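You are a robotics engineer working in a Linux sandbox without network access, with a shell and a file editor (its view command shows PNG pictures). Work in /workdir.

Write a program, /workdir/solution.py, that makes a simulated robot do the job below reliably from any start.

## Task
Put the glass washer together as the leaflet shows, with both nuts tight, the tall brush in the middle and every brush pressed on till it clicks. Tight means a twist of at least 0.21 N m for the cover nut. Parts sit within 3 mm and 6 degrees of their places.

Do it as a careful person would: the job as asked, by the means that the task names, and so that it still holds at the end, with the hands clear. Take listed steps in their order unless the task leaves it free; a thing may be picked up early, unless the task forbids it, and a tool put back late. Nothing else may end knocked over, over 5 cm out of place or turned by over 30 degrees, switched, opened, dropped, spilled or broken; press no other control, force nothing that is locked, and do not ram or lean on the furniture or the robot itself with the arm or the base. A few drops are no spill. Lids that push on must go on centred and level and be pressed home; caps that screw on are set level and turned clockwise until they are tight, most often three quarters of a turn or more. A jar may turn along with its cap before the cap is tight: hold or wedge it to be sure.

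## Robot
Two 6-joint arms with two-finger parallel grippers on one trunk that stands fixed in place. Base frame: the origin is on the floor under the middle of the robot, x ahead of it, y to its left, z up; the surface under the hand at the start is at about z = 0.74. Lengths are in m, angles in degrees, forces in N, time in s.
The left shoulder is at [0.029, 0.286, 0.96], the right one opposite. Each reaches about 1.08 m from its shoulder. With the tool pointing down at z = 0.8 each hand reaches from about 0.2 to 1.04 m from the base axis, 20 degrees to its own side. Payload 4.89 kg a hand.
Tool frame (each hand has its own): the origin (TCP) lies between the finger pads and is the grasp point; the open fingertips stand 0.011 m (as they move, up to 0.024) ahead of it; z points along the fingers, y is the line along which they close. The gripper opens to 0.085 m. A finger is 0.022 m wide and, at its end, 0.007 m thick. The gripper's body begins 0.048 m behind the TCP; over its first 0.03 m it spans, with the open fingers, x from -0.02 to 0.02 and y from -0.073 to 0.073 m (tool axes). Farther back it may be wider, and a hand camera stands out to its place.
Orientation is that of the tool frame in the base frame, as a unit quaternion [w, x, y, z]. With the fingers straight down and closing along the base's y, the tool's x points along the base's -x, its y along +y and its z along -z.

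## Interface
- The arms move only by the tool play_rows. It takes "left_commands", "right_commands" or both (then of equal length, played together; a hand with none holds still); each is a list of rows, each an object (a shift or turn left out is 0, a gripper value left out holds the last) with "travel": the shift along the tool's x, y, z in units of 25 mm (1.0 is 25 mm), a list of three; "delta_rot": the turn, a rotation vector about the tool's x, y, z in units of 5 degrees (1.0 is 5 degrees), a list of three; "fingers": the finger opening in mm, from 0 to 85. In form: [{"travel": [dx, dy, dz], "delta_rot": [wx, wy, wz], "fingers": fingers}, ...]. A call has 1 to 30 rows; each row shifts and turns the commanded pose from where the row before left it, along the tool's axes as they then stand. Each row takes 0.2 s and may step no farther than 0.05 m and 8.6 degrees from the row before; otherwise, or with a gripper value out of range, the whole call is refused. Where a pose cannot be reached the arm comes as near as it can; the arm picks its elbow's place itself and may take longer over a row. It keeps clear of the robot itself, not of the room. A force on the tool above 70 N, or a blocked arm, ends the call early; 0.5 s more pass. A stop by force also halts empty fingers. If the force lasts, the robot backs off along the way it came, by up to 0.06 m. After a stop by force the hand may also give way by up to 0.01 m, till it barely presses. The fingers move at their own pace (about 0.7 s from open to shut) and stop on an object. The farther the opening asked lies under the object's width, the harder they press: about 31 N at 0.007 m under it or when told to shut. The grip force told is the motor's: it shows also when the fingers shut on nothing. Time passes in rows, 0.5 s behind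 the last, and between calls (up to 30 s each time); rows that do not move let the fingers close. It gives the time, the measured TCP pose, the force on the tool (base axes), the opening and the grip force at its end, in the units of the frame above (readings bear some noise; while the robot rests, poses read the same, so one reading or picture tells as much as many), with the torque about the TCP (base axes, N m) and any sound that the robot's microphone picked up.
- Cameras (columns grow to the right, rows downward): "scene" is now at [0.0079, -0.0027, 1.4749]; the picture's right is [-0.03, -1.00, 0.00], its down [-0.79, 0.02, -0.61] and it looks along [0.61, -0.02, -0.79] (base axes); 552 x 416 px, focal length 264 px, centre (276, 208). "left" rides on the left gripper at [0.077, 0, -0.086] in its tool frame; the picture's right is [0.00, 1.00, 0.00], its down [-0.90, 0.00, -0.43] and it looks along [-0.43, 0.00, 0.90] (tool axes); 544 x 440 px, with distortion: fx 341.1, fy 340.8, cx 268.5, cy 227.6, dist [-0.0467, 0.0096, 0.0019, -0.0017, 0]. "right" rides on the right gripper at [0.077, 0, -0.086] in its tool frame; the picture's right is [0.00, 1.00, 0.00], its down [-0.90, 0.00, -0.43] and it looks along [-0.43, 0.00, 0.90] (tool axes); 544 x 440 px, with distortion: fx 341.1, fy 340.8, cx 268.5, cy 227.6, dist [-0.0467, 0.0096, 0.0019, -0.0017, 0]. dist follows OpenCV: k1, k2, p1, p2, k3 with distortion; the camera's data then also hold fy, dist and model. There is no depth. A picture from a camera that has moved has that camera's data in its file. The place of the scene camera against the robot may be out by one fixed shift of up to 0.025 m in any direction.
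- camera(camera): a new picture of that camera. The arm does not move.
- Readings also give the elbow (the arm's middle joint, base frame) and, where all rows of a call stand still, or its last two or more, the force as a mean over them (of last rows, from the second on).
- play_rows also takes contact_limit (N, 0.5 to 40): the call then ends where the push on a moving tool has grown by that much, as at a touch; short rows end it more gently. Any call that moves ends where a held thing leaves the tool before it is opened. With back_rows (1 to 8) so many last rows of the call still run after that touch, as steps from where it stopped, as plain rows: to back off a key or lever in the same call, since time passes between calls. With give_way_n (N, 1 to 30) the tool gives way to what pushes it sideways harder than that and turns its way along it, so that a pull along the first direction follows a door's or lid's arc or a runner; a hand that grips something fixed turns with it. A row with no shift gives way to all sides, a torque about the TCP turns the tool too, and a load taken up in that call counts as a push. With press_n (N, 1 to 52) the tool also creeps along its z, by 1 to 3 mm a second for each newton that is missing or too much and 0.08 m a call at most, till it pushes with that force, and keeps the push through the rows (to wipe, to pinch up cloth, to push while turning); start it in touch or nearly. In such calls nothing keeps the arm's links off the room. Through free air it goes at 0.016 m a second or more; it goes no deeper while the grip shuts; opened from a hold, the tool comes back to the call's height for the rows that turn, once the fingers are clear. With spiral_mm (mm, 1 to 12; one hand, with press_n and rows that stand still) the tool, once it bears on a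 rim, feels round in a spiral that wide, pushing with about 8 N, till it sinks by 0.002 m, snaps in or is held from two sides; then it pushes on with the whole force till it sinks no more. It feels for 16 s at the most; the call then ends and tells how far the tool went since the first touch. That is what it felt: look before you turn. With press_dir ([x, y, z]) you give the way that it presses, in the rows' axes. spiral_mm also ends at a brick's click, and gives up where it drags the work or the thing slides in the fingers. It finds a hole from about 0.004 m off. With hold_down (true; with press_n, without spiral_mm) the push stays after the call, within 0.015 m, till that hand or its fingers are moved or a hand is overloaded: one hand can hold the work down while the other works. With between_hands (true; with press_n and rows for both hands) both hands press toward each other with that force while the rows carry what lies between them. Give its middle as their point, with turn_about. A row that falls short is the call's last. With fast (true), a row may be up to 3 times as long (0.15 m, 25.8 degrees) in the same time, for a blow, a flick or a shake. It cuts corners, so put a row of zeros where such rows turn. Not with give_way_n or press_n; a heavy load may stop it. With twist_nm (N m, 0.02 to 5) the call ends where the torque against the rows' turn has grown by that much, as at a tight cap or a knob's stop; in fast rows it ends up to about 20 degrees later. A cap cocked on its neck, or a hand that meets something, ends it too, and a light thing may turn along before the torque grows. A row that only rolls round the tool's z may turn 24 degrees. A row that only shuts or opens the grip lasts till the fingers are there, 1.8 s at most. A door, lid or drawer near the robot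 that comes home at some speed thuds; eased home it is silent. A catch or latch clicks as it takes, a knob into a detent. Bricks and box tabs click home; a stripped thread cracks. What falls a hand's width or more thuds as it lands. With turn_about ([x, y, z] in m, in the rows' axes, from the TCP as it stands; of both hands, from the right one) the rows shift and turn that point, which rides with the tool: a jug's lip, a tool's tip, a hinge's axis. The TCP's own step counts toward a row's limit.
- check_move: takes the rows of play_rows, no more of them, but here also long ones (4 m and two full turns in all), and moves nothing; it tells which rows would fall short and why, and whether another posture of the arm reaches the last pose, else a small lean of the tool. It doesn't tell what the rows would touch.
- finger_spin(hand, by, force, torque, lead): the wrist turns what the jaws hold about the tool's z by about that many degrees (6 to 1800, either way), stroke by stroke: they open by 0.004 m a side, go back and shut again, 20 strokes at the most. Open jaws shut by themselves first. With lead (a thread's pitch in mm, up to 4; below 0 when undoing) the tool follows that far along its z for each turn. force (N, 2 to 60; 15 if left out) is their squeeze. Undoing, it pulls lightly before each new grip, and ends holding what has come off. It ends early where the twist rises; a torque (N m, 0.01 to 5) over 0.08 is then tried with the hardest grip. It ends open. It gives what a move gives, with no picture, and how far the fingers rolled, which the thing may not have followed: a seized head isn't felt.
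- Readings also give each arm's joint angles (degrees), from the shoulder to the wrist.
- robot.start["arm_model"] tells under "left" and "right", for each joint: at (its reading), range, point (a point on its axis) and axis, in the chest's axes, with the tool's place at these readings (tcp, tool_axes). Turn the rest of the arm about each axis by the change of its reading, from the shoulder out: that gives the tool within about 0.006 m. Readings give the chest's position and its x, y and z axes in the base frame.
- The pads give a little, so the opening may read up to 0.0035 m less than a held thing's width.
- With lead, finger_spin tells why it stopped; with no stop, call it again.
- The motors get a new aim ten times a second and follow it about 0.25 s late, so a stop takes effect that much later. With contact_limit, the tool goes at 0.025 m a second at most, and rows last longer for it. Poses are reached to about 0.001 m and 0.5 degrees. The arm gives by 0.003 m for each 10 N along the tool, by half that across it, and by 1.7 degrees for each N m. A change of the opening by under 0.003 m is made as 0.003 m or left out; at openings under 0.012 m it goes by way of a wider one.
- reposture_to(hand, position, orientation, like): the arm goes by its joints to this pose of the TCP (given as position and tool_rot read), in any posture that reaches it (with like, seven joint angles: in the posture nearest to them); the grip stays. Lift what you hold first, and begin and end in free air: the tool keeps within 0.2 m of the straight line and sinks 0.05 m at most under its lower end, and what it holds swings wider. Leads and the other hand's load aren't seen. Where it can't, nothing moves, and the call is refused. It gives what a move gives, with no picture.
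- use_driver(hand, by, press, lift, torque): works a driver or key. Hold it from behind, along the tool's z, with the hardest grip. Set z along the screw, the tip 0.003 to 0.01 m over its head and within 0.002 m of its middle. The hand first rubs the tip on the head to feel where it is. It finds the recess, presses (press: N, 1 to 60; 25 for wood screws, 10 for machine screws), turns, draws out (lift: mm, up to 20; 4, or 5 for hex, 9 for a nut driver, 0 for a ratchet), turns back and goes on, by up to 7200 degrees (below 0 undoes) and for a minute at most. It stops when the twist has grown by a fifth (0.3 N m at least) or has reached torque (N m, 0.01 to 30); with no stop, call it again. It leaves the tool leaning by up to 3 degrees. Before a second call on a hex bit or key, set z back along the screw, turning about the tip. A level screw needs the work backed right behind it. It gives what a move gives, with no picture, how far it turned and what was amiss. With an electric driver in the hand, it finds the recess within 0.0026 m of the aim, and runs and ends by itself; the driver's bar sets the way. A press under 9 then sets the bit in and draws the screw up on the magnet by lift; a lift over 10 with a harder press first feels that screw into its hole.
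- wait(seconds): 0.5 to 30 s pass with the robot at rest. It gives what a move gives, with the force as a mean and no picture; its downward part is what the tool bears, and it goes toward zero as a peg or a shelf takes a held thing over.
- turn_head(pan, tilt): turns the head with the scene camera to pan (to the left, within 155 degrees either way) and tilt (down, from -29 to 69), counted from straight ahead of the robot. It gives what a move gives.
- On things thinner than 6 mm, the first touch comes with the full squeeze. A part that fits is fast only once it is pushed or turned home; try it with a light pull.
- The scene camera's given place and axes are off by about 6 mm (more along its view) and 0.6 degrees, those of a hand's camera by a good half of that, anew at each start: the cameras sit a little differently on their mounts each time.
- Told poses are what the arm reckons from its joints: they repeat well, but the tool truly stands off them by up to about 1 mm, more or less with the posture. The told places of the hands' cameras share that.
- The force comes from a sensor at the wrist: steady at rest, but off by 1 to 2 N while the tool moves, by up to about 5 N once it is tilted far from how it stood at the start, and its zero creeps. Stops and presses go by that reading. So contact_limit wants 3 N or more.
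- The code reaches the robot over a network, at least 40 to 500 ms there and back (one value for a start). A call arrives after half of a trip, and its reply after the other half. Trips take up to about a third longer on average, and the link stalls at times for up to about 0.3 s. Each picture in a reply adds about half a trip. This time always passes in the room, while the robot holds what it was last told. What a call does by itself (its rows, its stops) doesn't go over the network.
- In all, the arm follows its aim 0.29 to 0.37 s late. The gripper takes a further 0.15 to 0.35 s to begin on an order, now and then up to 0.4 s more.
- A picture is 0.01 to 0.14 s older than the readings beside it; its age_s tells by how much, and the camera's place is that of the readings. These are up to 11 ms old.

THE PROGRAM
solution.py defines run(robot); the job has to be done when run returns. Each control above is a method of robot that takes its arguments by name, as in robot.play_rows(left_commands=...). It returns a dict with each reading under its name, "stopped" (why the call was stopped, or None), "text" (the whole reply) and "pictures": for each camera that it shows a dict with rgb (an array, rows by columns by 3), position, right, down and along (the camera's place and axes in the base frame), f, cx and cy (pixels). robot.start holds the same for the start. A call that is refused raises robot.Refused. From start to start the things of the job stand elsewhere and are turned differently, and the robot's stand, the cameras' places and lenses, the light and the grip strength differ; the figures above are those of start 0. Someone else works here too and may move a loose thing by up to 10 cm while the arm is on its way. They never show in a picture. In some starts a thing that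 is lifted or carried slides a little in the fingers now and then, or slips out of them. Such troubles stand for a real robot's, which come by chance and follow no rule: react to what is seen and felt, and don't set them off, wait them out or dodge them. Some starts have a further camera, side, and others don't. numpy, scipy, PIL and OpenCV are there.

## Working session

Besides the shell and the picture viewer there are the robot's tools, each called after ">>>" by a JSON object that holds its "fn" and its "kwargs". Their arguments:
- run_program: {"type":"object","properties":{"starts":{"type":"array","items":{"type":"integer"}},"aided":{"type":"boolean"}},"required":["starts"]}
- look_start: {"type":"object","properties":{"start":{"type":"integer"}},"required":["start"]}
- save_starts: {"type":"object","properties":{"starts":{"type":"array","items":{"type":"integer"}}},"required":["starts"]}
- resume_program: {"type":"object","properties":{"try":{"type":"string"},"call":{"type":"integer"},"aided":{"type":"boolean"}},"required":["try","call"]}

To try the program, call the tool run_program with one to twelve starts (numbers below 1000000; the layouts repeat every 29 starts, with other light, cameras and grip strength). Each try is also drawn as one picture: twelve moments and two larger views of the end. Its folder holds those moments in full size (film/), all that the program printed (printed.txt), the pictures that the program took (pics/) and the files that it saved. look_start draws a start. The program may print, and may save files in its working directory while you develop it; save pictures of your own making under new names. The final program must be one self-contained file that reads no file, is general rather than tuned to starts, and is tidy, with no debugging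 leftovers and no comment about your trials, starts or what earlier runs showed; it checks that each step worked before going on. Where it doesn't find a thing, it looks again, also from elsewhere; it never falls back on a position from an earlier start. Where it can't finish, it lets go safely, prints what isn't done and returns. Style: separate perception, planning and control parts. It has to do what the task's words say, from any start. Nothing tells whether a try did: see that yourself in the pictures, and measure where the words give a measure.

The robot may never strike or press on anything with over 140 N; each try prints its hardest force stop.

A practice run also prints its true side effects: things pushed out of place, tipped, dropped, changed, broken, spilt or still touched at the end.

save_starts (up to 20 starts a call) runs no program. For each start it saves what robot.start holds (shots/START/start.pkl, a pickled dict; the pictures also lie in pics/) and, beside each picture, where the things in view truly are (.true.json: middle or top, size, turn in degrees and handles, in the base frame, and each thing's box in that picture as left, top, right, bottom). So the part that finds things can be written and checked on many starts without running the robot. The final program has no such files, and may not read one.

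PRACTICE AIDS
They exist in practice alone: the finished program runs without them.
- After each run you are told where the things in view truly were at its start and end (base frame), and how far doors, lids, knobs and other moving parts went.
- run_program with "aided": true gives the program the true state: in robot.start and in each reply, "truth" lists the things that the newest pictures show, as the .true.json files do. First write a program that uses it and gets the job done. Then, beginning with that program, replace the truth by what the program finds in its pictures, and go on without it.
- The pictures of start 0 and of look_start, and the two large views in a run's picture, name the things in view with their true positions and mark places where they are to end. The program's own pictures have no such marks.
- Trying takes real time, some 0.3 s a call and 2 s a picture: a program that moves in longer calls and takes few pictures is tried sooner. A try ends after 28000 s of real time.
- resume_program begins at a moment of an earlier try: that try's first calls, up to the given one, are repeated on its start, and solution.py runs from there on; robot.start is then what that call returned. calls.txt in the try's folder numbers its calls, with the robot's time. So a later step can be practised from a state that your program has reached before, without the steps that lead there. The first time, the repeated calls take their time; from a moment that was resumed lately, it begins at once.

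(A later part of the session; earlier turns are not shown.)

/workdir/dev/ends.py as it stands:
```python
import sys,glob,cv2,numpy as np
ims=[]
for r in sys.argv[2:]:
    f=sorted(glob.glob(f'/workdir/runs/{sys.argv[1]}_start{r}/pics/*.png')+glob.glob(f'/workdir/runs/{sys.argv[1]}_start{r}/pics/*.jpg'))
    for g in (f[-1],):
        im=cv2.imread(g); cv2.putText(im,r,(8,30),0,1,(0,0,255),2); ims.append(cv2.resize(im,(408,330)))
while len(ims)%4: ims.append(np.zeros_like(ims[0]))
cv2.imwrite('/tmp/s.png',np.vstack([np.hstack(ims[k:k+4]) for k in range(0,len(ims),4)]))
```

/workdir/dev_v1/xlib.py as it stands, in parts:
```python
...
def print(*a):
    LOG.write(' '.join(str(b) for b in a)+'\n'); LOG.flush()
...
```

View /tmp/s.png

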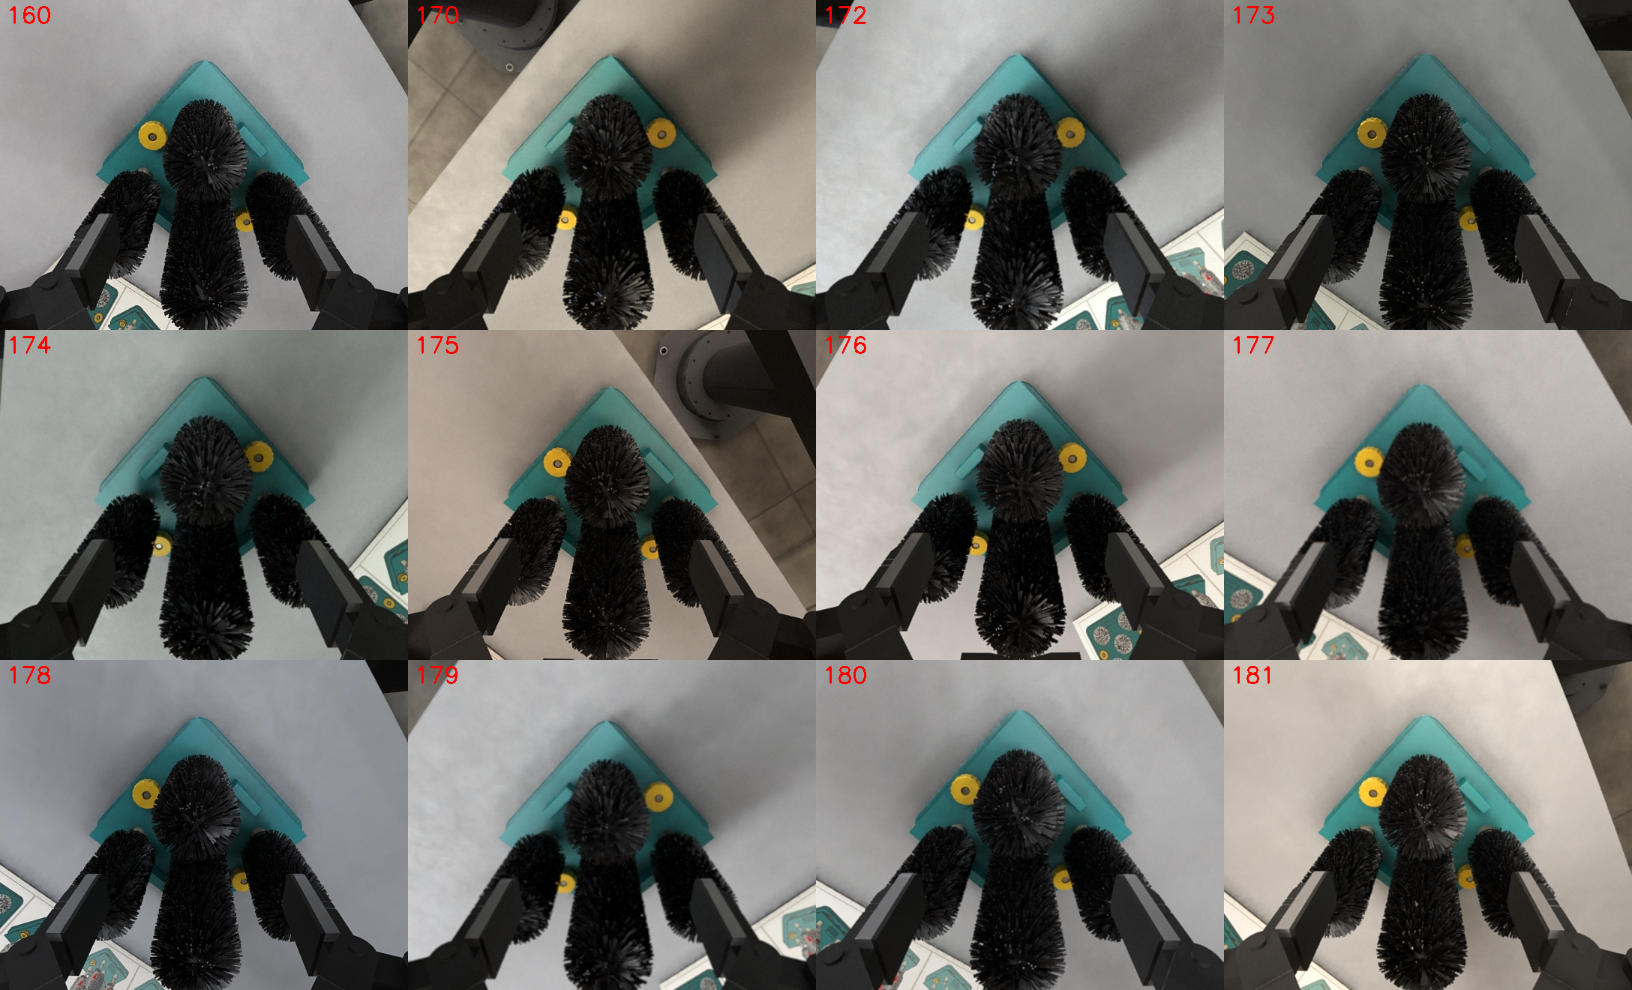

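>>> {"fn": "run_program", "kwargs": {"starts": [182,183,184,185,187,188,189,190,191,192,193,194], "aided": false}}

```text
start 182: the program ran to its end; ended at 1274 s after 548 calls; force stops 0; side effects: none; picture: runs/043_start182/film.png
truly, at the start (base frame, m): glass washer base middle [0.666, 0.042, 0.767], turned 10.0 degrees; brush gear middle [0.443, 0.209, 0.769], turned -104.0 degrees; brush gear middle [0.394, 0.103, 0.769], turned -169.0 degrees; brush gear middle [0.852, -0.222, 0.769], turned -100.0 degrees; brush gear middle [0.498, 0.048, 0.769], turned 100.0 degrees; brush gear middle [0.465, -0.161, 0.769], turned 14.0 degrees; gear cover middle [0.679, 0.274, 0.753], turned -87.0 degrees; tall brush middle [0.669, -0.361, 0.766], turned 172.0 degrees; short brush middle [0.43, -0.452, 0.766], turned 138.0 degrees; short brush middle [0.585, -0.219, 0.766], turned -154.0 degrees; short brush middle [0.602, 0.441, 0.766], turned 81.0 degrees; short brush middle [0.456, 0.338, 0.766], turned 114.0 degrees; cover nut middle [0.471, -0.064, 0.749], turned 176.0 degrees; cover nut middle [0.751, -0.176, 0.749], turned -135.0 degrees; leaflet middle [0.905, 0.169, 0.873], turned -88.0 degrees
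truly, at the end (base frame, m): glass washer base middle [0.666, 0.042, 0.767], turned 10.0 degrees; brush gear middle [0.722, 0.002, 0.789], turned -103.0 degrees; brush gear middle [0.609, 0.082, 0.789], turned 177.0 degrees; brush gear middle [0.625, -0.015, 0.789], turned -70.0 degrees; brush gear middle [0.666, 0.042, 0.789], turned 99.0 degrees; brush gear middle [0.706, 0.099, 0.789], turned 44.0 degrees; gear cover middle [0.666, 0.041, 0.785], turned 10.0 degrees; tall brush middle [0.666, 0.042, 0.878], turned -102.0 degrees; short brush middle [0.609, 0.082, 0.858], turned -103.0 degrees; short brush middle [0.706, 0.099, 0.858], turned -60.0 degrees; short brush middle [0.625, -0.015, 0.858], turned 115.0 degrees; short brush middle [0.722, 0.002, 0.858], turned 70.0 degrees; cover nut middle [0.592, 0.029, 0.785], turned 94.0 degrees; cover nut middle [0.74, 0.055, 0.785], turned 147.0 degrees
Looking again because the tall brush does not sit in the fingers as it should.

start 183: the program ran to its end; ended at 1414 s after 632 calls; force stops 0; side effects: none; picture: runs/043_start183/film.png
truly, at the start (base frame, m): glass washer base middle [0.446, 0.037, 0.767], turned -88.0 degrees; brush gear middle [0.327, 0.206, 0.769], turned 6.0 degrees; brush gear middle [0.3, 0.315, 0.769], turned -100.0 degrees; brush gear middle [0.423, -0.148, 0.769], turned 150.0 degrees; brush gear middle [0.298, -0.186, 0.769], turned -124.0 degrees; brush gear middle [0.575, -0.265, 0.769], turned 26.0 degrees; gear cover middle [0.582, 0.273, 0.753], turned -82.0 degrees; tall brush middle [0.532, -0.128, 0.766], turned -171.0 degrees; short brush middle [0.453, -0.373, 0.766], turned -57.0 degrees; short brush middle [0.45, -0.256, 0.766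], turned 158.0 degrees; short brush middle [0.628, 0.458, 0.766], turned 77.0 degrees; short brush middle [0.47, 0.459, 0.766], turned 116.0 degrees; cover nut middle [0.669, -0.166, 0.749], turned 45.0 degrees; cover nut middle [0.659, 0.055, 0.749], turned -97.0 degrees; leaflet middle [0.825, 0.161, 0.873], turned -93.0 degrees
truly, at the end (base frame, m): glass washer base middle [0.445, 0.037, 0.767], turned -87.0 degrees; brush gear middle [0.445, 0.037, 0.789], turned 10.0 degrees; brush gear middle [0.497, -0.01, 0.789], turned 139.0 degrees; brush gear middle [0.394, 0.084, 0.789], turned -139.0 degrees; brush gear middle [0.397, -0.015, 0.789], turned 41.0 degrees; gear cover middle [0.445, 0.036, 0.785], turned -87.0 degrees; tall brush middle [0.445, 0.037, 0.878], turned -175.0 degrees; short brush middle [0.497, -0.01, 0.858], turned -104.0 degrees; short brush middle [0.492, 0.089, 0.858], turned -4.0 degrees; short brush middle [0.397, -0.015, 0.858], turned 119.0 degrees; short brush middle [0.394, 0.084, 0.858], turned 74.0 degrees; cover nut middle [0.442, 0.112, 0.785], turned 25.0 degrees; cover nut middle [0.448, -0.038, 0.785], turned -118.0 degrees
Looking again because the gear is not where it was seen.
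Looking again because the tall brush is not where it was seen.
Looking again because the right hand did not get there: stopped in row 15 (right hand): the held thing left the tool; the commanded pose is now the measured one.

start 184: the program ran to its end; ended at 1212 s after 523 calls; force stops 0; side effects: none; picture: runs/043_start184/film.png
truly, at the start (base frame, m): glass washer base middle [0.447, -0.075, 0.767], turned -97.0 degrees; brush gear middle [0.377, 0.113, 0.769], turned 14.0 degrees; brush gear middle [0.353, 0.238, 0.769], turned 26.0 degrees; brush gear middle [0.662, -0.255, 0.769], turned 166.0 degrees; brush gear middle [0.461, -0.587, 0.769], turned -178.0 degrees; brush gear middle [0.4, -0.351, 0.769], turned -153.0 degrees; gear cover middle [0.533, 0.196, 0.753], turned -91.0 degrees; tall brush middle [0.65, -0.421, 0.766], turned -31.0 degrees; short brush middle [0.418, -0.47, 0.766], turned 84.0 degrees; short brush middle [0.422, -0.244, 0.766], turned 20.0 degrees; short brush middle [0.64, 0.4, 0.766], turned -118.0 degrees; short brush middle [0.43, 0.407, 0.766], turned 168.0 degrees; cover nut middle [0.588, -0.044, 0.749], turned -90.0 degrees; cover nut middle [0.673, 0.008, 0.749], turned 22.0 degrees; leaflet middle [0.824, 0.029, 0.873], turned -84.0 degrees
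truly, at the end (base frame, m): glass washer base middle [0.446, -0.075, 0.767], turned -97.0 degrees; brush gear middle [0.49, -0.13, 0.789], turned -17.0 degrees; brush gear middle [0.391, -0.118, 0.789], turned -179.0 degrees; brush gear middle [0.446, -0.075, 0.789], turned -178.0 degrees; brush gear middle [0.501, -0.032, 0.789], turned -128.0 degrees; gear cover middle [0.446, -0.074, 0.785], turned -97.0 degrees; tall brush middle [0.446, -0.075, 0.878], turned -91.0 degrees; short brush middle [0.391, -0.118, 0.858], turned -74.0 degrees; short brush middle [0.501, -0.032, 0.858], turned -76.0 degrees; short brush middle [0.403, -0.02, 0.858], turned 60.0 degrees; short brush middle [0.49, -0.13, 0.858], turned 60.0 degrees; cover nut middle [0.437, -0.149, 0.785], turned -114.0 degrees
Looking again because the gear is not where it was seen.

start 185: the program ran to its end; ended at 1196 s after 475 calls; force stops 0; side effects: none; picture: runs/043_start185/film.png
truly, at the start (base frame, m): glass washer base middle [0.515, -0.014, 0.767], turned -156.0 degrees; brush gear middle [0.309, 0.131, 0.769], turned 138.0 degrees; brush gear middle [0.331, 0.257, 0.769], turned 28.0 degrees; brush gear middle [0.309, -0.065, 0.769], turned -83.0 degrees; brush gear middle [0.421, -0.256, 0.769], turned 85.0 degrees; brush gear middle [0.323, -0.277, 0.769], turned 2.0 degrees; gear cover middle [0.582, 0.221, 0.753], turned -88.0 degrees; tall brush middle [0.538, -0.495, 0.766], turned -78.0 degrees; short brush middle [0.376, -0.491, 0.766], turned -70.0 degrees; short brush middle [0.447, -0.356, 0.766], turned -170.0 degrees; short brush middle [0.774, 0.345, 0.766], turned 65.0 degrees; short brush middle [0.527, 0.414, 0.766], turned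 75.0 degrees; cover nut middle [0.561, -0.341, 0.749], turned -106.0 degrees; cover nut middle [0.633, -0.337, 0.749], turned -61.0 degrees; leaflet middle [0.817, -0.027, 0.873], turned -97.0 degrees
truly, at the end (base frame, m): glass washer base middle [0.515, -0.013, 0.767], turned -156.0 degrees; brush gear middle [0.515, -0.013, 0.789], turned 138.0 degrees; brush gear middle [0.45, 0.013, 0.789], turned 27.0 degrees; brush gear middle [0.54, 0.051, 0.789], turned -38.0 degrees; brush gear middle [0.489, -0.079, 0.789], turned 129.0 degrees; brush gear middle [0.58, -0.039, 0.789], turned 2.0 degrees; gear cover middle [0.516, -0.013, 0.785], turned 24.0 degrees; tall brush middle [0.515, -0.013, 0.878], turned -89.0 degrees; short brush middle [0.45, 0.013, 0.858], turned -89.0 degrees; short brush middle [0.58, -0.039, 0.858], turned -91.0 degrees; short brush middle [0.54, 0.051, 0.858], turned 135.0 degrees; short brush middle [0.489, -0.079, 0.858], turned 134.0 degrees; cover nut middle [0.446, -0.043, 0.785], turned -172.0 degrees; cover nut middle [0.584, 0.017, 0.785], turned -130.0 degrees

start 187: the program ran to its end; ended at 1196 s after 455 calls; force stops 0; side effects: none; picture: runs/043_start187/film.png
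truly, at the start (base frame, m): glass washer base middle [0.623, -0.053, 0.767], turned -96.0 degrees; brush gear middle [0.446, 0.151, 0.769], turned -12.0 degrees; brush gear middle [0.415, -0.087, 0.769], turned -9.0 degrees; brush gear middle [0.456, 0.025, 0.769], turned -114.0 degrees; gear cover middle [0.62, 0.176, 0.753], turned -92.0 degrees; tall brush middle [0.399, -0.433, 0.766], turned -17.0 degrees; short brush middle [0.597, -0.524, 0.766], turned -31.0 degrees; short brush middle [0.792, -0.312, 0.766], turned 114.0 degrees; short brush middle [0.673, 0.356, 0.798], turned -64.0 degrees; short brush middle [0.426, 0.315, 0.766], turned 23.0 degrees; cover nut middle [0.599, -0.304, 0.749], turned -44.0 degrees; cover nut middle [0.7, -0.436, 0.749], turned -13.0 degrees; leaflet middle [0.848, 0.042, 0.873], turned -88.0 degrees
truly, at the end (base frame, m): glass washer base middle [0.623, -0.053, 0.767], turned -96.0 degrees; brush gear middle [0.677, -0.009, 0.789], turned 96.0 degrees; brush gear middle [0.623, -0.053, 0.789], turned -12.0 degrees; brush gear middle [0.568, -0.097, 0.789], turned 6.0 degrees; brush gear middle [0.667, -0.107, 0.789], turned -144.0 degrees; gear cover middle [0.622, -0.053, 0.785], turned -96.0 degrees; tall brush middle [0.623, -0.053, 0.878], turned -90.0 degrees; short brush middle [0.568, -0.097, 0.858], turned -75.0 degrees; short brush middle [0.667, -0.107, 0.858], turned -120.0 degrees; short brush middle [0.578, 0.001, 0.858], turned -94.0 degrees; short brush middle [0.677, -0.009, 0.858], turned 105.0 degrees; cover nut middle [0.63, 0.022, 0.785], turned -67.0 degrees; cover nut middle [0.615, -0.127, 0.785], turned -35.0 degrees

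start 188: the program ran to its end; ended at 1194 s after 524 calls; force stops 0; side effects: none; picture: runs/043_start188/film.png
truly, at the start (base frame, m): glass washer base middle [0.488, 0.054, 0.767], turned 86.0 degrees; brush gear middle [0.549, 0.207, 0.769], turned -2.0 degrees; brush gear middle [0.535, 0.346, 0.769], turned 166.0 degrees; brush gear middle [0.684, -0.384, 0.769], turned -160.0 degrees; brush gear middle [0.733, 0.068, 0.769], turned -130.0 degrees; brush gear middle [0.4, -0.243, 0.769], turned -122.0 degrees; gear cover middle [0.726, 0.267, 0.753], turned -96.0 degrees; tall brush middle [0.802, -0.125, 0.766], turned -90.0 degrees; short brush middle [0.526, -0.357, 0.766], turned -59.0 degrees; short brush middle [0.601, -0.148, 0.766], turned -11.0 degrees; short brush middle [0.739, 0.438, 0.766], turned -99.0 degrees; short brush middle [0.56, 0.508, 0.766], turned -48.0 degrees; cover nut middle [0.633, 0.049, 0.749], turned -114.0 degrees; cover nut middle [0.728, -0.147, 0.749], turned -15.0 degrees; leaflet middle [0.954, 0.096, 0.873], turned -89.0 degrees
truly, at the end (base frame, m): glass washer base middle [0.488, 0.055, 0.767], turned 86.0 degrees; brush gear middle [0.487, 0.054, 0.789], turned -9.0 degrees; brush gear middle [0.533, 0.002, 0.789], turned 152.0 degrees; brush gear middle [0.541, 0.1, 0.789], turned -145.0 degrees; brush gear middle [0.435, 0.009, 0.789], turned -106.0 degrees; gear cover middle [0.488, 0.055, 0.785], turned -95.0 degrees; tall brush middle [0.487, 0.054, 0.878], turned -92.0 degrees; short brush middle [0.435, 0.009, 0.858], turned -75.0 degrees; short brush middle [0.442, 0.108, 0.858], turned -104.0 degrees; short brush middle [0.533, 0.002, 0.858], turned 65.0 degrees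; short brush middle [0.541, 0.1, 0.858], turned 106.0 degrees; cover nut middle [0.482, -0.02, 0.785], turned -139.0 degrees
Looking again because the left hand did not get there: stopped in row 5 (left hand): the held thing left the tool; the commanded pose is now the measured one.

start 189: the program ran to its end; ended at 1167 s after 514 calls; force stops 0; side effects: none; picture: runs/043_start189/film.png
truly, at the start (base frame, m): glass washer base middle [0.46, 0.0, 0.767], turned -90.0 degrees; brush gear middle [0.587, -0.458, 0.769], turned 72.0 degrees; brush gear middle [0.55, -0.308, 0.769], turned 152.0 degrees; brush gear middle [0.664, -0.259, 0.769], turned -95.0 degrees; gear cover middle [0.567, 0.223, 0.753], turned -94.0 degrees; short brush middle [0.419, -0.335, 0.766], turned -170.0 degrees; short brush middle [0.518, -0.176, 0.766], turned -48.0 degrees; short brush middle [0.533, 0.448, 0.766], turned -76.0 degrees; cover nut middle [0.618, 0.079, 0.749], turned 80.0 degrees; cover nut middle [0.673, -0.095, 0.749], turned -10.0 degrees; leaflet middle [0.789, 0.166, 0.873], turned -89.0 degrees
truly, at the end (base frame, m): glass washer base middle [0.46, 0.0, 0.767], turned -90.0 degrees; brush gear middle [0.459, 0.0, 0.789], turned -171.0 degrees; brush gear middle [0.41, -0.05, 0.789], turned 87.0 degrees; brush gear middle [0.509, -0.049, 0.789], turned 137.0 degrees; brush gear middle [0.509, 0.05, 0.789], turned -80.0 degrees; gear cover middle [0.46, 0.0, 0.785], turned -90.0 degrees; tall brush middle [0.459, 0.0, 0.878], turned -136.0 degrees; short brush middle [0.41, 0.05, 0.858], turned -104.0 degrees; short brush middle [0.509, -0.049, 0.858], turned -106.0 degrees; short brush middle [0.509, 0.05, 0.858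], turned 104.0 degrees; short brush middle [0.41, -0.05, 0.858], turned 105.0 degrees; cover nut middle [0.46, -0.075, 0.785], turned 59.0 degrees
Looking again because the left hand did not get there: stopped in row 4 (left hand): the held thing left the tool; the commanded pose is now the measured one.

start 190: the program ran to its end; ended at 1204 s after 525 calls; force stops 0; side effects: none; picture: runs/043_start190/film.png
truly, at the start (base frame, m): glass washer base middle [0.603, 0.0, 0.767], turned -6.0 degrees; brush gear middle [0.386, 0.022, 0.769], turned 160.0 degrees; brush gear middle [0.562, -0.164, 0.769], turned -177.0 degrees; brush gear middle [0.419, -0.102, 0.769], turned -177.0 degrees; brush gear middle [0.461, -0.36, 0.769], turned 69.0 degrees; gear cover middle [0.67, 0.225, 0.753], turned -87.0 degrees; tall brush middle [0.837, -0.181, 0.766], turned 8.0 degrees; short brush middle [0.66, -0.369, 0.766], turned -44.0 degrees; short brush middle [0.677, -0.165, 0.766], turned 36.0 degrees; short brush middle [0.679, 0.385, 0.766], turned -146.0 degrees; short brush middle [0.505, 0.472, 0.766], turned 32.0 degrees; cover nut middle [0.788, -0.326, 0.749], turned -103.0 degrees; cover nut middle [0.751, 0.009, 0.749], turned -173.0 degrees; leaflet middle [0.901, 0.129, 0.873], turned -86.0 degrees
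truly, at the end (base frame, m): glass washer base middle [0.602, -0.001, 0.767], turned -6.0 degrees; brush gear middle [0.559, 0.054, 0.789], turned 130.0 degrees; brush gear middle [0.657, 0.043, 0.789], turned 2.0 degrees; brush gear middle [0.602, -0.001, 0.789], turned -178.0 degrees; brush gear middle [0.548, -0.045, 0.789], turned -162.0 degrees; brush gear middle [0.646, -0.056, 0.789], turned 54.0 degrees; gear cover middle [0.602, -0.001, 0.785], turned -6.0 degrees; tall brush middle [0.602, -0.001, 0.878], turned -90.0 degrees; short brush middle [0.657, 0.043, 0.858], turned -76.0 degrees; short brush middle [0.646, -0.056, 0.858], turned -119.0 degrees; short brush middle [0.548, -0.045, 0.858], turned 105.0 degrees; short brush middle [0.559, 0.054, 0.858], turned 60.0 degrees; cover nut middle [0.677, -0.009, 0.785], turned -66.0 degrees; cover nut middle [0.528, 0.008, 0.785], turned -134.0 degrees

start 191: the program ran to its end; ended at 1104 s after 462 calls; force stops 0; side effects: none; picture: runs/043_start191/film.png
truly, at the start (base frame, m): glass washer base middle [0.443, 0.225, 0.767], turned 104.0 degrees; brush gear middle [0.724, 0.093, 0.769], turned 72.0 degrees; brush gear middle [0.492, 0.015, 0.769], turned -138.0 degrees; brush gear middle [0.611, 0.086, 0.769], turned 92.0 degrees; brush gear middle [0.556, -0.286, 0.769], turned 93.0 degrees; gear cover middle [0.67, 0.275, 0.753], turned -87.0 degrees; tall brush middle [0.711, -0.296, 0.766], turned 150.0 degrees; short brush middle [0.424, -0.249, 0.766], turned 138.0 degrees; short brush middle [0.735, -0.103, 0.766], turned 155.0 degrees; short brush middle [0.648, 0.426, 0.766], turned -39.0 degrees; short brush middle [0.605, 0.556, 0.766], turned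 16.0 degrees; cover nut middle [0.609, -0.122, 0.749], turned -54.0 degrees; cover nut middle [0.635, -0.185, 0.749], turned 83.0 degrees; leaflet middle [0.922, 0.101, 0.873], turned -87.0 degrees
truly, at the end (base frame, m): glass washer base middle [0.443, 0.225, 0.767], turned 104.0 degrees; brush gear middle [0.502, 0.188, 0.789], turned 72.0 degrees; brush gear middle [0.383, 0.261, 0.789], turned -150.0 degrees; brush gear middle [0.406, 0.165, 0.789], turned -109.0 degrees; gear cover middle [0.441, 0.224, 0.785], turned -76.0 degrees; tall brush middle [0.442, 0.225, 0.878], turned -91.0 degrees; short brush middle [0.479, 0.284, 0.858], turned -60.0 degrees; short brush middle [0.406, 0.165, 0.858], turned -60.0 degrees; short brush middle [0.383, 0.261, 0.858], turned 91.0 degrees; short brush middle [0.502, 0.188, 0.858], turned 91.0 degrees; cover nut middle [0.461, 0.152, 0.785], turned -74.0 degrees; cover nut middle [0.424, 0.298, 0.785], turned 72.0 degrees

start 192: the program ran to its end; ended at 1260 s after 520 calls; force stops 0; side effects: none; picture: runs/043_start192/film.png
truly, at the start (base frame, m): glass washer base middle [0.46, -0.1, 0.767], turned -90.0 degrees; brush gear middle [0.628, 0.397, 0.769], turned 20.0 degrees; brush gear middle [0.773, -0.388, 0.769], turned 92.0 degrees; brush gear middle [0.422, -0.346, 0.769], turned 113.0 degrees; gear cover middle [0.547, 0.113, 0.753], turned -86.0 degrees; tall brush middle [0.528, -0.413, 0.766], turned -97.0 degrees; short brush middle [0.425, -0.486, 0.766], turned -78.0 degrees; short brush middle [0.624, -0.183, 0.766], turned 115.0 degrees; short brush middle [0.557, 0.277, 0.766], turned -148.0 degrees; cover nut middle [0.637, -0.394, 0.749], turned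 -25.0 degrees; leaflet middle [0.82, -0.057, 0.873], turned -81.0 degrees
truly, at the end (base frame, m): glass washer base middle [0.46, -0.1, 0.767], turned -90.0 degrees; brush gear middle [0.41, -0.15, 0.789], turned 36.0 degrees; brush gear middle [0.46, -0.1, 0.789], turned -147.0 degrees; brush gear middle [0.509, -0.05, 0.789], turned 107.0 degrees; brush gear middle [0.509, -0.149, 0.789], turned 119.0 degrees; gear cover middle [0.459, -0.1, 0.785], turned -90.0 degrees; tall brush middle [0.46, -0.1, 0.878], turned -90.0 degrees; short brush middle [0.41, -0.15, 0.858], turned -75.0 degrees; short brush middle [0.509, -0.05, 0.858], turned -75.0 degrees; short brush middle [0.41, -0.051, 0.858], turned 75.0 degrees; short brush middle [0.509, -0.149, 0.858], turned 76.0 degrees; cover nut middle [0.46, -0.175, 0.785], turned -47.0 degrees
Looking again because the gear is not where it was seen.

start 193: the program ran to its end; ended at 1101 s after 461 calls; force stops 0; side effects: none; picture: runs/043_start193/film.png
truly, at the start (base frame, m): glass washer base middle [0.416, -0.065, 0.767], turned -79.0 degrees; brush gear middle [0.482, 0.463, 0.769], turned 88.0 degrees; brush gear middle [0.589, -0.131, 0.769], turned 108.0 degrees; brush gear middle [0.565, -0.377, 0.769], turned -99.0 degrees; gear cover middle [0.538, 0.211, 0.753], turned -100.0 degrees; tall brush middle [0.704, -0.382, 0.766], turned 74.0 degrees; short brush middle [0.722, -0.246, 0.766], turned 166.0 degrees; short brush middle [0.564, 0.371, 0.798], turned -103.0 degrees; cover nut middle [0.574, -0.031, 0.749], turned 140.0 degrees; cover nut middle [0.672, -0.012, 0.749], turned -1.0 degrees; leaflet middle [0.826, 0.082, 0.873], turned -87.0 degrees
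truly, at the end (base frame, m): glass washer base middle [0.415, -0.065, 0.767], turned -78.0 degrees; brush gear middle [0.357, -0.027, 0.789], turned 88.0 degrees; brush gear middle [0.474, -0.103, 0.789], turned -99.0 degrees; brush gear middle [0.377, -0.123, 0.789], turned 166.0 degrees; gear cover middle [0.416, -0.065, 0.785], turned -79.0 degrees; tall brush middle [0.415, -0.065, 0.878], turned -90.0 degrees; short brush middle [0.357, -0.027, 0.858], turned -89.0 degrees; short brush middle [0.454, -0.007, 0.858], turned -60.0 degrees; short brush middle [0.377, -0.123, 0.858], turned -73.0 degrees; short brush middle [0.474, -0.103, 0.858], turned 76.0 degrees; cover nut middle [0.43, -0.139, 0.785], turned 116.0 degrees; cover nut middle [0.4, 0.008, 0.785], turned -26.0 degrees

start 194: the program ran to its end; ended at 1492 s after 631 calls; force stops 0; side effects: none; picture: runs/043_start194/film.png
truly, at the start (base frame, m): glass washer base middle [0.453, 0.042, 0.767], turned -16.0 degrees; brush gear middle [0.513, 0.487, 0.769], turned 105.0 degrees; brush gear middle [0.358, 0.319, 0.769], turned -173.0 degrees; brush gear middle [0.638, -0.149, 0.769], turned 44.0 degrees; brush gear middle [0.366, -0.411, 0.769], turned -147.0 degrees; brush gear middle [0.486, -0.146, 0.769], turned 64.0 degrees; gear cover middle [0.591, 0.284, 0.753], turned -173.0 degrees; tall brush middle [0.664, -0.435, 0.766], turned -33.0 degrees; short brush middle [0.343, -0.244, 0.766], turned -171.0 degrees; short brush middle [0.49, -0.263, 0.766], turned 176.0 degrees; short brush middle [0.756, 0.438, 0.766], turned 175.0 degrees; short brush middle [0.357, 0.485, 0.766], turned 156.0 degrees; cover nut middle [0.598, -0.292, 0.749],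 turned -33.0 degrees; cover nut middle [0.622, 0.034, 0.749], turned 68.0 degrees; leaflet middle [0.818, 0.114, 0.873], turned -86.0 degrees
truly, at the end (base frame, m): glass washer base middle [0.452, 0.042, 0.767], turned -16.0 degrees; brush gear middle [0.514, 0.076, 0.789], turned 104.0 degrees; brush gear middle [0.391, 0.008, 0.789], turned -177.0 degrees; brush gear middle [0.486, -0.02, 0.789], turned 13.0 degrees; brush gear middle [0.452, 0.042, 0.789], turned -148.0 degrees; gear cover middle [0.453, 0.042, 0.785], turned 164.0 degrees; tall brush middle [0.452, 0.042, 0.878], turned -89.0 degrees; short brush middle [0.418, 0.103, 0.858], turned -119.0 degrees; short brush middle [0.514, 0.076, 0.858], turned -90.0 degrees; short brush middle [0.391, 0.008, 0.858], turned 90.0 degrees; short brush middle [0.486, -0.02, 0.858], turned -131.0 degrees; cover nut middle [0.524, 0.021, 0.785], turned 4.0 degrees; cover nut middle [0.38, 0.063, 0.785], turned 98.0 degrees
Looking again because the gear is not where it was seen.
Looking again because the short brush does not sit in the fingers as it should.
Looking again because the left hand was stopped: stopped in row 2 (left hand): the held thing left the tool; the commanded pose is now the measured one.
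```

```bash
cd /workdir; md5sum solution.py solution_v10_final.py.bak; python dev/ends.py 043 182 183 184 185 187 188 189 190 191 192 193 194; cat runs/04[23]_start*/printed.txt | sed 's/stopped in row [0-9]* //; s/\(left\|right\) hand/hand/g' | sort | uniq -c
```

```text
ed7eedbdd39bd93f76d4d98b76f92b3e  solution.py
ed7eedbdd39bd93f76d4d98b76f92b3e  solution_v10_final.py.bak
      6 Looking again because the gear is not where it was seen.
      3 Looking again because the hand did not get there: (hand): the held thing left the tool; the commanded pose is now the measured one.
      1 Looking again because the hand was stopped: (hand): the held thing left the tool; the commanded pose is now the measured one.
      1 Looking again because the short brush does not sit in the fingers as it should.
      1 Looking again because the short brush has swung round between the pads.
      2 Looking again because the short brush is not where it was seen.
      1 Looking again because the tall brush does not sit in the fingers as it should.
      1 Looking again because the tall brush is not where it was seen.
```

View /tmp/s.png

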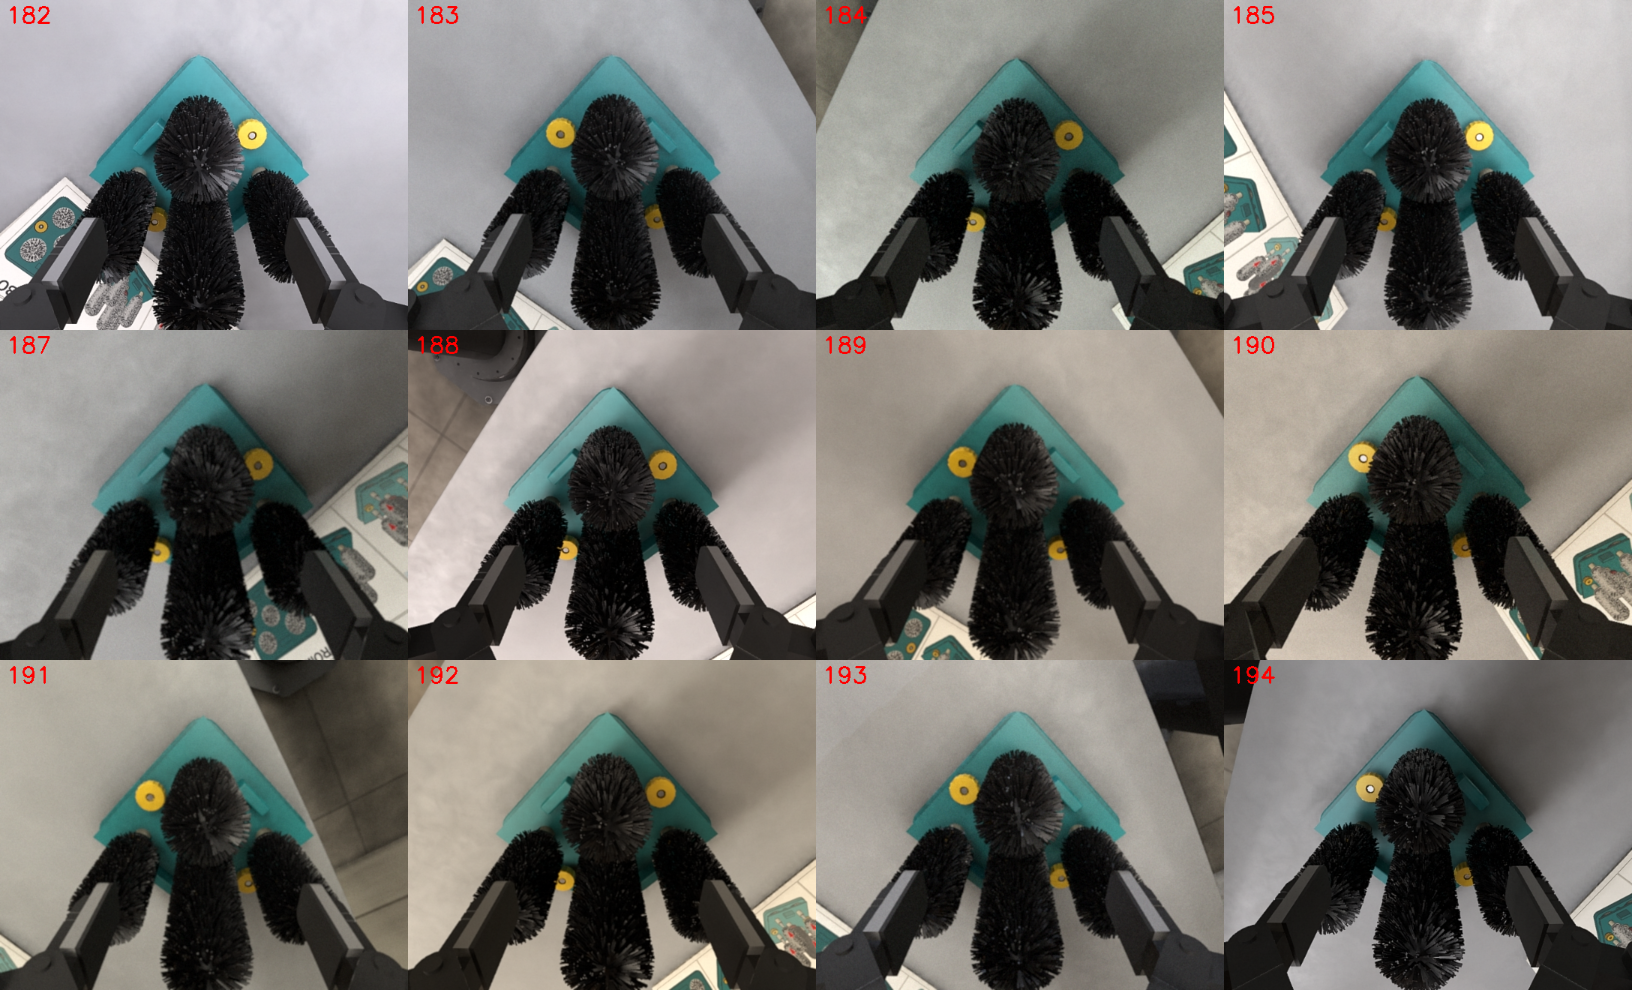

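>>> {"fn": "run_program", "kwargs": {"starts": [195,196,197,198,200,215], "aided": false}}

```text
start 195: the program ran to its end; ended at 1313 s after 593 calls; force stops 0; side effects: none; picture: runs/044_start195/film.png
truly, at the start (base frame, m): glass washer base middle [0.398, 0.152, 0.767], turned 80.0 degrees; brush gear middle [0.403, 0.396, 0.769], turned -88.0 degrees; brush gear middle [0.616, 0.067, 0.769], turned 91.0 degrees; brush gear middle [0.793, -0.209, 0.769], turned 148.0 degrees; brush gear middle [0.547, -0.094, 0.769], turned 50.0 degrees; brush gear middle [0.376, -0.149, 0.769], turned 165.0 degrees; gear cover middle [0.625, 0.267, 0.753], turned -91.0 degrees; tall brush middle [0.651, -0.376, 0.766], turned 158.0 degrees; short brush middle [0.412, -0.379, 0.766], turned 69.0 degrees; short brush middle [0.543, -0.261, 0.766], turned 5.0 degrees; short brush middle [0.768, 0.419, 0.766], turned -92.0 degrees; short brush middle [0.527, 0.441, 0.766], turned -144.0 degrees; cover nut middle [0.639, -0.173, 0.749], turned -83.0 degrees; cover nut middle [0.691, -0.033, 0.749], turned -109.0 degrees; leaflet middle [0.835, 0.075, 0.873], turned -91.0 degrees
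truly, at the end (base frame, m): glass washer base middle [0.397, 0.151, 0.767], turned 79.0 degrees; brush gear middle [0.396, 0.151, 0.789], turned 91.0 degrees; brush gear middle [0.436, 0.093, 0.789], turned 83.0 degrees; brush gear middle [0.338, 0.111, 0.789], turned 168.0 degrees; gear cover middle [0.397, 0.15, 0.785], turned -101.0 degrees; tall brush middle [0.396, 0.151, 0.878], turned -90.0 degrees; short brush middle [0.338, 0.111, 0.858], turned -75.0 degrees; short brush middle [0.436, 0.093, 0.858], turned -115.0 degrees; short brush middle [0.358, 0.209, 0.858], turned 49.0 degrees; short brush middle [0.455, 0.19, 0.858], turned 104.0 degrees; cover nut middle [0.383, 0.077, 0.785], turned -105.0 degrees
Looking again because the right hand did not get there: stopped in row 4 (right hand): the held thing left the tool; the commanded pose is now the measured one.
Looking again because the right hand did not get there: stopped in row 10 (right hand): the held thing left the tool; the commanded pose is now the measured one.

start 196: the program ran to its end; ended at 1263 s after 473 calls; force stops 0; side effects: none; picture: runs/044_start196/film.png
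truly, at the start (base frame, m): glass washer base middle [0.477, 0.056, 0.767], turned 174.0 degrees; brush gear middle [0.402, 0.22, 0.769], turned 11.0 degrees; brush gear middle [0.394, 0.337, 0.769], turned 120.0 degrees; brush gear middle [0.615, -0.132, 0.769], turned 11.0 degrees; brush gear middle [0.345, -0.292, 0.769], turned -120.0 degrees; brush gear middle [0.512, -0.199, 0.769], turned 5.0 degrees; gear cover middle [0.62, 0.275, 0.753], turned -87.0 degrees; tall brush middle [0.388, -0.107, 0.766], turned -172.0 degrees; short brush middle [0.559, -0.441, 0.766], turned 29.0 degrees; short brush middle [0.638, -0.279, 0.766], turned -80.0 degrees; short brush middle [0.708, 0.439, 0.766], turned 73.0 degrees; short brush middle [0.517, 0.441, 0.766], turned 172.0 degrees; cover nut middle [0.507, -0.088, 0.749], turned 55.0 degrees; cover nut middle [0.632, 0.06, 0.749], turned 26.0 degrees; leaflet middle [0.843, 0.12, 0.873], turned -89.0 degrees
truly, at the end (base frame, m): glass washer base middle [0.477, 0.056, 0.767], turned 174.0 degrees; brush gear middle [0.477, 0.056, 0.789], turned 12.0 degrees; brush gear middle [0.53, 0.1, 0.789], turned 119.0 degrees; brush gear middle [0.423, 0.011, 0.789], turned -105.0 degrees; brush gear middle [0.52, 0.001, 0.789], turned -24.0 degrees; gear cover middle [0.477, 0.056, 0.785], turned -6.0 degrees; tall brush middle [0.477, 0.056, 0.878], turned -91.0 degrees; short brush middle [0.53, 0.1, 0.858], turned -75.0 degrees; short brush middle [0.423, 0.011, 0.858], turned -75.0 degrees; short brush middle [0.432, 0.11, 0.858], turned 60.0 degrees; short brush middle [0.52, 0.001, 0.858], turned 61.0 degrees; cover nut middle [0.402, 0.063, 0.785], turned 51.0 degrees

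start 197: the program ran to its end; ended at 1211 s after 460 calls; force stops 0; side effects: none; picture: runs/044_start197/film.png
truly, at the start (base frame, m): glass washer base middle [0.567, 0.059, 0.767], turned -93.0 degrees; brush gear middle [0.411, 0.157, 0.769], turned 98.0 degrees; brush gear middle [0.456, 0.287, 0.769], turned 128.0 degrees; brush gear middle [0.574, -0.109, 0.769], turned -57.0 degrees; brush gear middle [0.399, 0.003, 0.769], turned 171.0 degrees; brush gear middle [0.458, -0.19, 0.769], turned 48.0 degrees; gear cover middle [0.628, 0.32, 0.753], turned -92.0 degrees; tall brush middle [0.776, -0.27, 0.766], turned 146.0 degrees; short brush middle [0.572, -0.29, 0.766], turned 100.0 degrees; short brush middle [0.663, 0.501, 0.766], turned -125.0 degrees; short brush middle [0.379, 0.433, 0.766], turned -88.0 degrees; cover nut middle [0.736, 0.021, 0.749], turned 158.0 degrees; cover nut middle [0.857, -0.105, 0.749], turned -33.0 degrees
truly, at the end (base frame, m): glass washer base middle [0.566, 0.059, 0.767], turned -93.0 degrees; brush gear middle [0.566, 0.059, 0.789], turned 98.0 degrees; brush gear middle [0.618, 0.106, 0.789], turned 143.0 degrees; brush gear middle [0.613, 0.007, 0.789], turned -73.0 degrees; brush gear middle [0.514, 0.012, 0.789], turned 63.0 degrees; gear cover middle [0.567, 0.059, 0.785], turned -93.0 degrees; tall brush middle [0.566, 0.059, 0.878], turned -89.0 degrees; short brush middle [0.52, 0.112, 0.858], turned -105.0 degrees; short brush middle [0.613, 0.007, 0.858], turned -120.0 degrees; short brush middle [0.618, 0.106, 0.858], turned 104.0 degrees; short brush middle [0.514, 0.012, 0.858], turned 107.0 degrees; cover nut middle [0.562, -0.016, 0.785], turned 130.0 degrees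; cover nut middle [0.57, 0.134, 0.785], turned -83.0 degrees

start 198: the program ran to its end; ended at 1335 s after 522 calls; force stops 0; side effects: none; picture: runs/044_start198/film.png
truly, at the start (base frame, m): glass washer base middle [0.49, 0.048, 0.767], turned -92.0 degrees; brush gear middle [0.366, 0.214, 0.769], turned -158.0 degrees; brush gear middle [0.333, 0.043, 0.769], turned -173.0 degrees; brush gear middle [0.764, -0.183, 0.769], turned -160.0 degrees; brush gear middle [0.694, -0.341, 0.769], turned -55.0 degrees; brush gear middle [0.393, -0.15, 0.769], turned 54.0 degrees; gear cover middle [0.608, 0.265, 0.753], turned -95.0 degrees; tall brush middle [0.565, -0.133, 0.766], turned 36.0 degrees; short brush middle [0.45, -0.351, 0.766], turned -70.0 degrees; short brush middle [0.562, -0.232, 0.766], turned -140.0 degrees; short brush middle [0.573, 0.464, 0.766], turned 10.0 degrees; short brush middle [0.392, 0.348, 0.766], turned -96.0 degrees; cover nut middle [0.676, 0.029, 0.749], turned -145.0 degrees; cover nut middle [0.619, 0.098, 0.749], turned -8.0 degrees; leaflet middle [0.856, 0.114, 0.873], turned -96.0 degrees
truly, at the end (base frame, m): glass washer base middle [0.489, 0.049, 0.767], turned -92.0 degrees; brush gear middle [0.489, 0.049, 0.789], turned -158.0 degrees; brush gear middle [0.438, 0.0, 0.789], turned -157.0 degrees; brush gear middle [0.537, -0.003, 0.789], turned -172.0 degrees; brush gear middle [0.54, 0.096, 0.789], turned 69.0 degrees; gear cover middle [0.488, 0.049, 0.785], turned -92.0 degrees; tall brush middle [0.489, 0.049, 0.878], turned -89.0 degrees; short brush middle [0.441, 0.099, 0.858], turned -104.0 degrees; short brush middle [0.537, -0.003, 0.858], turned -105.0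 degrees; short brush middle [0.54, 0.096, 0.858], turned 105.0 degrees; short brush middle [0.438, 0.0, 0.858], turned 104.0 degrees; cover nut middle [0.491, 0.124, 0.785], turned -170.0 degrees; cover nut middle [0.487, -0.026, 0.785], turned -30.0 degrees
Looking again because the gear is not where it was seen.

start 200: the program ran to its end; ended at 1247 s after 520 calls; force stops 0; side effects: none; picture: runs/044_start200/film.png
truly, at the start (base frame, m): glass washer base middle [0.534, -0.007, 0.767], turned -13.0 degrees; brush gear middle [0.534, 0.286, 0.769], turned 96.0 degrees; brush gear middle [0.527, 0.418, 0.769], turned -169.0 degrees; brush gear middle [0.818, -0.082, 0.769], turned -36.0 degrees; brush gear middle [0.562, -0.283, 0.769], turned 169.0 degrees; brush gear middle [0.568, -0.446, 0.769], turned 125.0 degrees; gear cover middle [0.766, 0.206, 0.753], turned -85.0 degrees; tall brush middle [0.692, -0.186, 0.766], turned 61.0 degrees; short brush middle [0.703, -0.433, 0.766], turned -151.0 degrees; short brush middle [0.857, -0.25, 0.766], turned 160.0 degrees; short brush middle [0.844, 0.401, 0.766], turned -92.0 degrees; short brush middle [0.699, 0.413, 0.766], turned -141.0 degrees; cover nut middle [0.851, 0.009, 0.749], turned 131.0 degrees; cover nut middle [0.769, 0.056, 0.749], turned -56.0 degrees
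truly, at the end (base frame, m): glass washer base middle [0.533, -0.007, 0.767], turned -14.0 degrees; brush gear middle [0.473, -0.043, 0.789], turned 99.0 degrees; brush gear middle [0.569, -0.066, 0.789], turned -66.0 degrees; brush gear middle [0.533, -0.006, 0.789], turned 124.0 degrees; gear cover middle [0.534, -0.006, 0.785], turned -14.0 degrees; tall brush middle [0.533, -0.006, 0.878], turned -89.0 degrees; short brush middle [0.473, -0.043, 0.858], turned -90.0 degrees; short brush middle [0.569, -0.066, 0.858], turned -126.0 degrees; short brush middle [0.496, 0.053, 0.858], turned 55.0 degrees; short brush middle [0.592, 0.03, 0.858], turned 85.0 degrees; cover nut middle [0.46, 0.011, 0.785], turned 166.0 degrees
Looking again because the gear is not where it was seen.

start 215: the program ran to its end; ended at 1154 s after 504 calls; force stops 0; side effects: none; picture: runs/044_start215/film.png
truly, at the start (base frame, m): glass washer base middle [0.538, -0.161, 0.767], turned 7.0 degrees; brush gear middle [0.28, 0.154, 0.769], turned -79.0 degrees; brush gear middle [0.282, 0.022, 0.769], turned 179.0 degrees; brush gear middle [0.747, -0.286, 0.769], turned -25.0 degrees; brush gear middle [0.563, -0.472, 0.769], turned 175.0 degrees; brush gear middle [0.366, -0.397, 0.769], turned -123.0 degrees; gear cover middle [0.479, 0.062, 0.753], turned -88.0 degrees; tall brush middle [0.551, -0.556, 0.766], turned 132.0 degrees; short brush middle [0.42, -0.554, 0.766], turned 160.0 degrees; short brush middle [0.492, -0.388, 0.766], turned 174.0 degrees; short brush middle [0.639, 0.215, 0.766], turned 79.0 degrees; short brush middle [0.379, 0.274, 0.766], turned -137.0 degrees; cover nut middle [0.641, 0.019, 0.749], turned 130.0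 degrees; cover nut middle [0.596, -0.332, 0.749], turned -14.0 degrees; leaflet middle [0.821, 0.001, 0.873], turned -98.0 degrees
truly, at the end (base frame, m): glass washer base middle [0.538, -0.161, 0.767], turned 7.0 degrees; brush gear middle [0.483, -0.117, 0.789], turned -73.0 degrees; brush gear middle [0.593, -0.204, 0.789], turned 179.0 degrees; brush gear middle [0.581, -0.105, 0.789], turned -25.0 degrees; brush gear middle [0.494, -0.215, 0.789], turned 179.0 degrees; gear cover middle [0.537, -0.159, 0.785], turned 7.0 degrees; tall brush middle [0.538, -0.16, 0.878], turned -88.0 degrees; short brush middle [0.483, -0.117, 0.858], turned -104.0 degrees; short brush middle [0.494, -0.215, 0.858], turned -56.0 degrees; short brush middle [0.581, -0.105, 0.858], turned 115.0 degrees; short brush middle [0.593, -0.204, 0.858], turned 76.0 degrees; cover nut middle [0.612, -0.152, 0.785], turned 54.0 degrees; cover nut middle [0.463, -0.17, 0.785], turned -95.0 degrees
```

```bash
cd /workdir; grep -n -i "LOG(\|truth\|open(\|pickle\|imwrite\|TODO\|debug\|start [0-9]" solution.py; grep -c "print(" solution.py; python -c "import ast;ast.parse(open('solution.py').read());print('ok')"; md5sum solution.py
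```

```text
378:        tints = np.log(pixels / pixels[:, 1:2])
2
ok
ed7eedbdd39bd93f76d4d98b76f92b3e  solution.py
```

```bash
cd /workdir; python dev/ends.py 044 195 196 197 198 200 215; cat runs/04[234]_start*/printed.txt | sed 's/stopped in row [0-9]* //; s/\(left\|right\) hand/hand/g' | sort | uniq -c
```

```text
      8 Looking again because the gear is not where it was seen.
      5 Looking again because the hand did not get there: (hand): the held thing left the tool; the commanded pose is now the measured one.
      1 Looking again because the hand was stopped: (hand): the held thing left the tool; the commanded pose is now the measured one.
      1 Looking again because the short brush does not sit in the fingers as it should.
      1 Looking again because the short brush has swung round between the pads.
      2 Looking again because the short brush is not where it was seen.
      1 Looking again because the tall brush does not sit in the fingers as it should.
      1 Looking again because the tall brush is not where it was seen.
```

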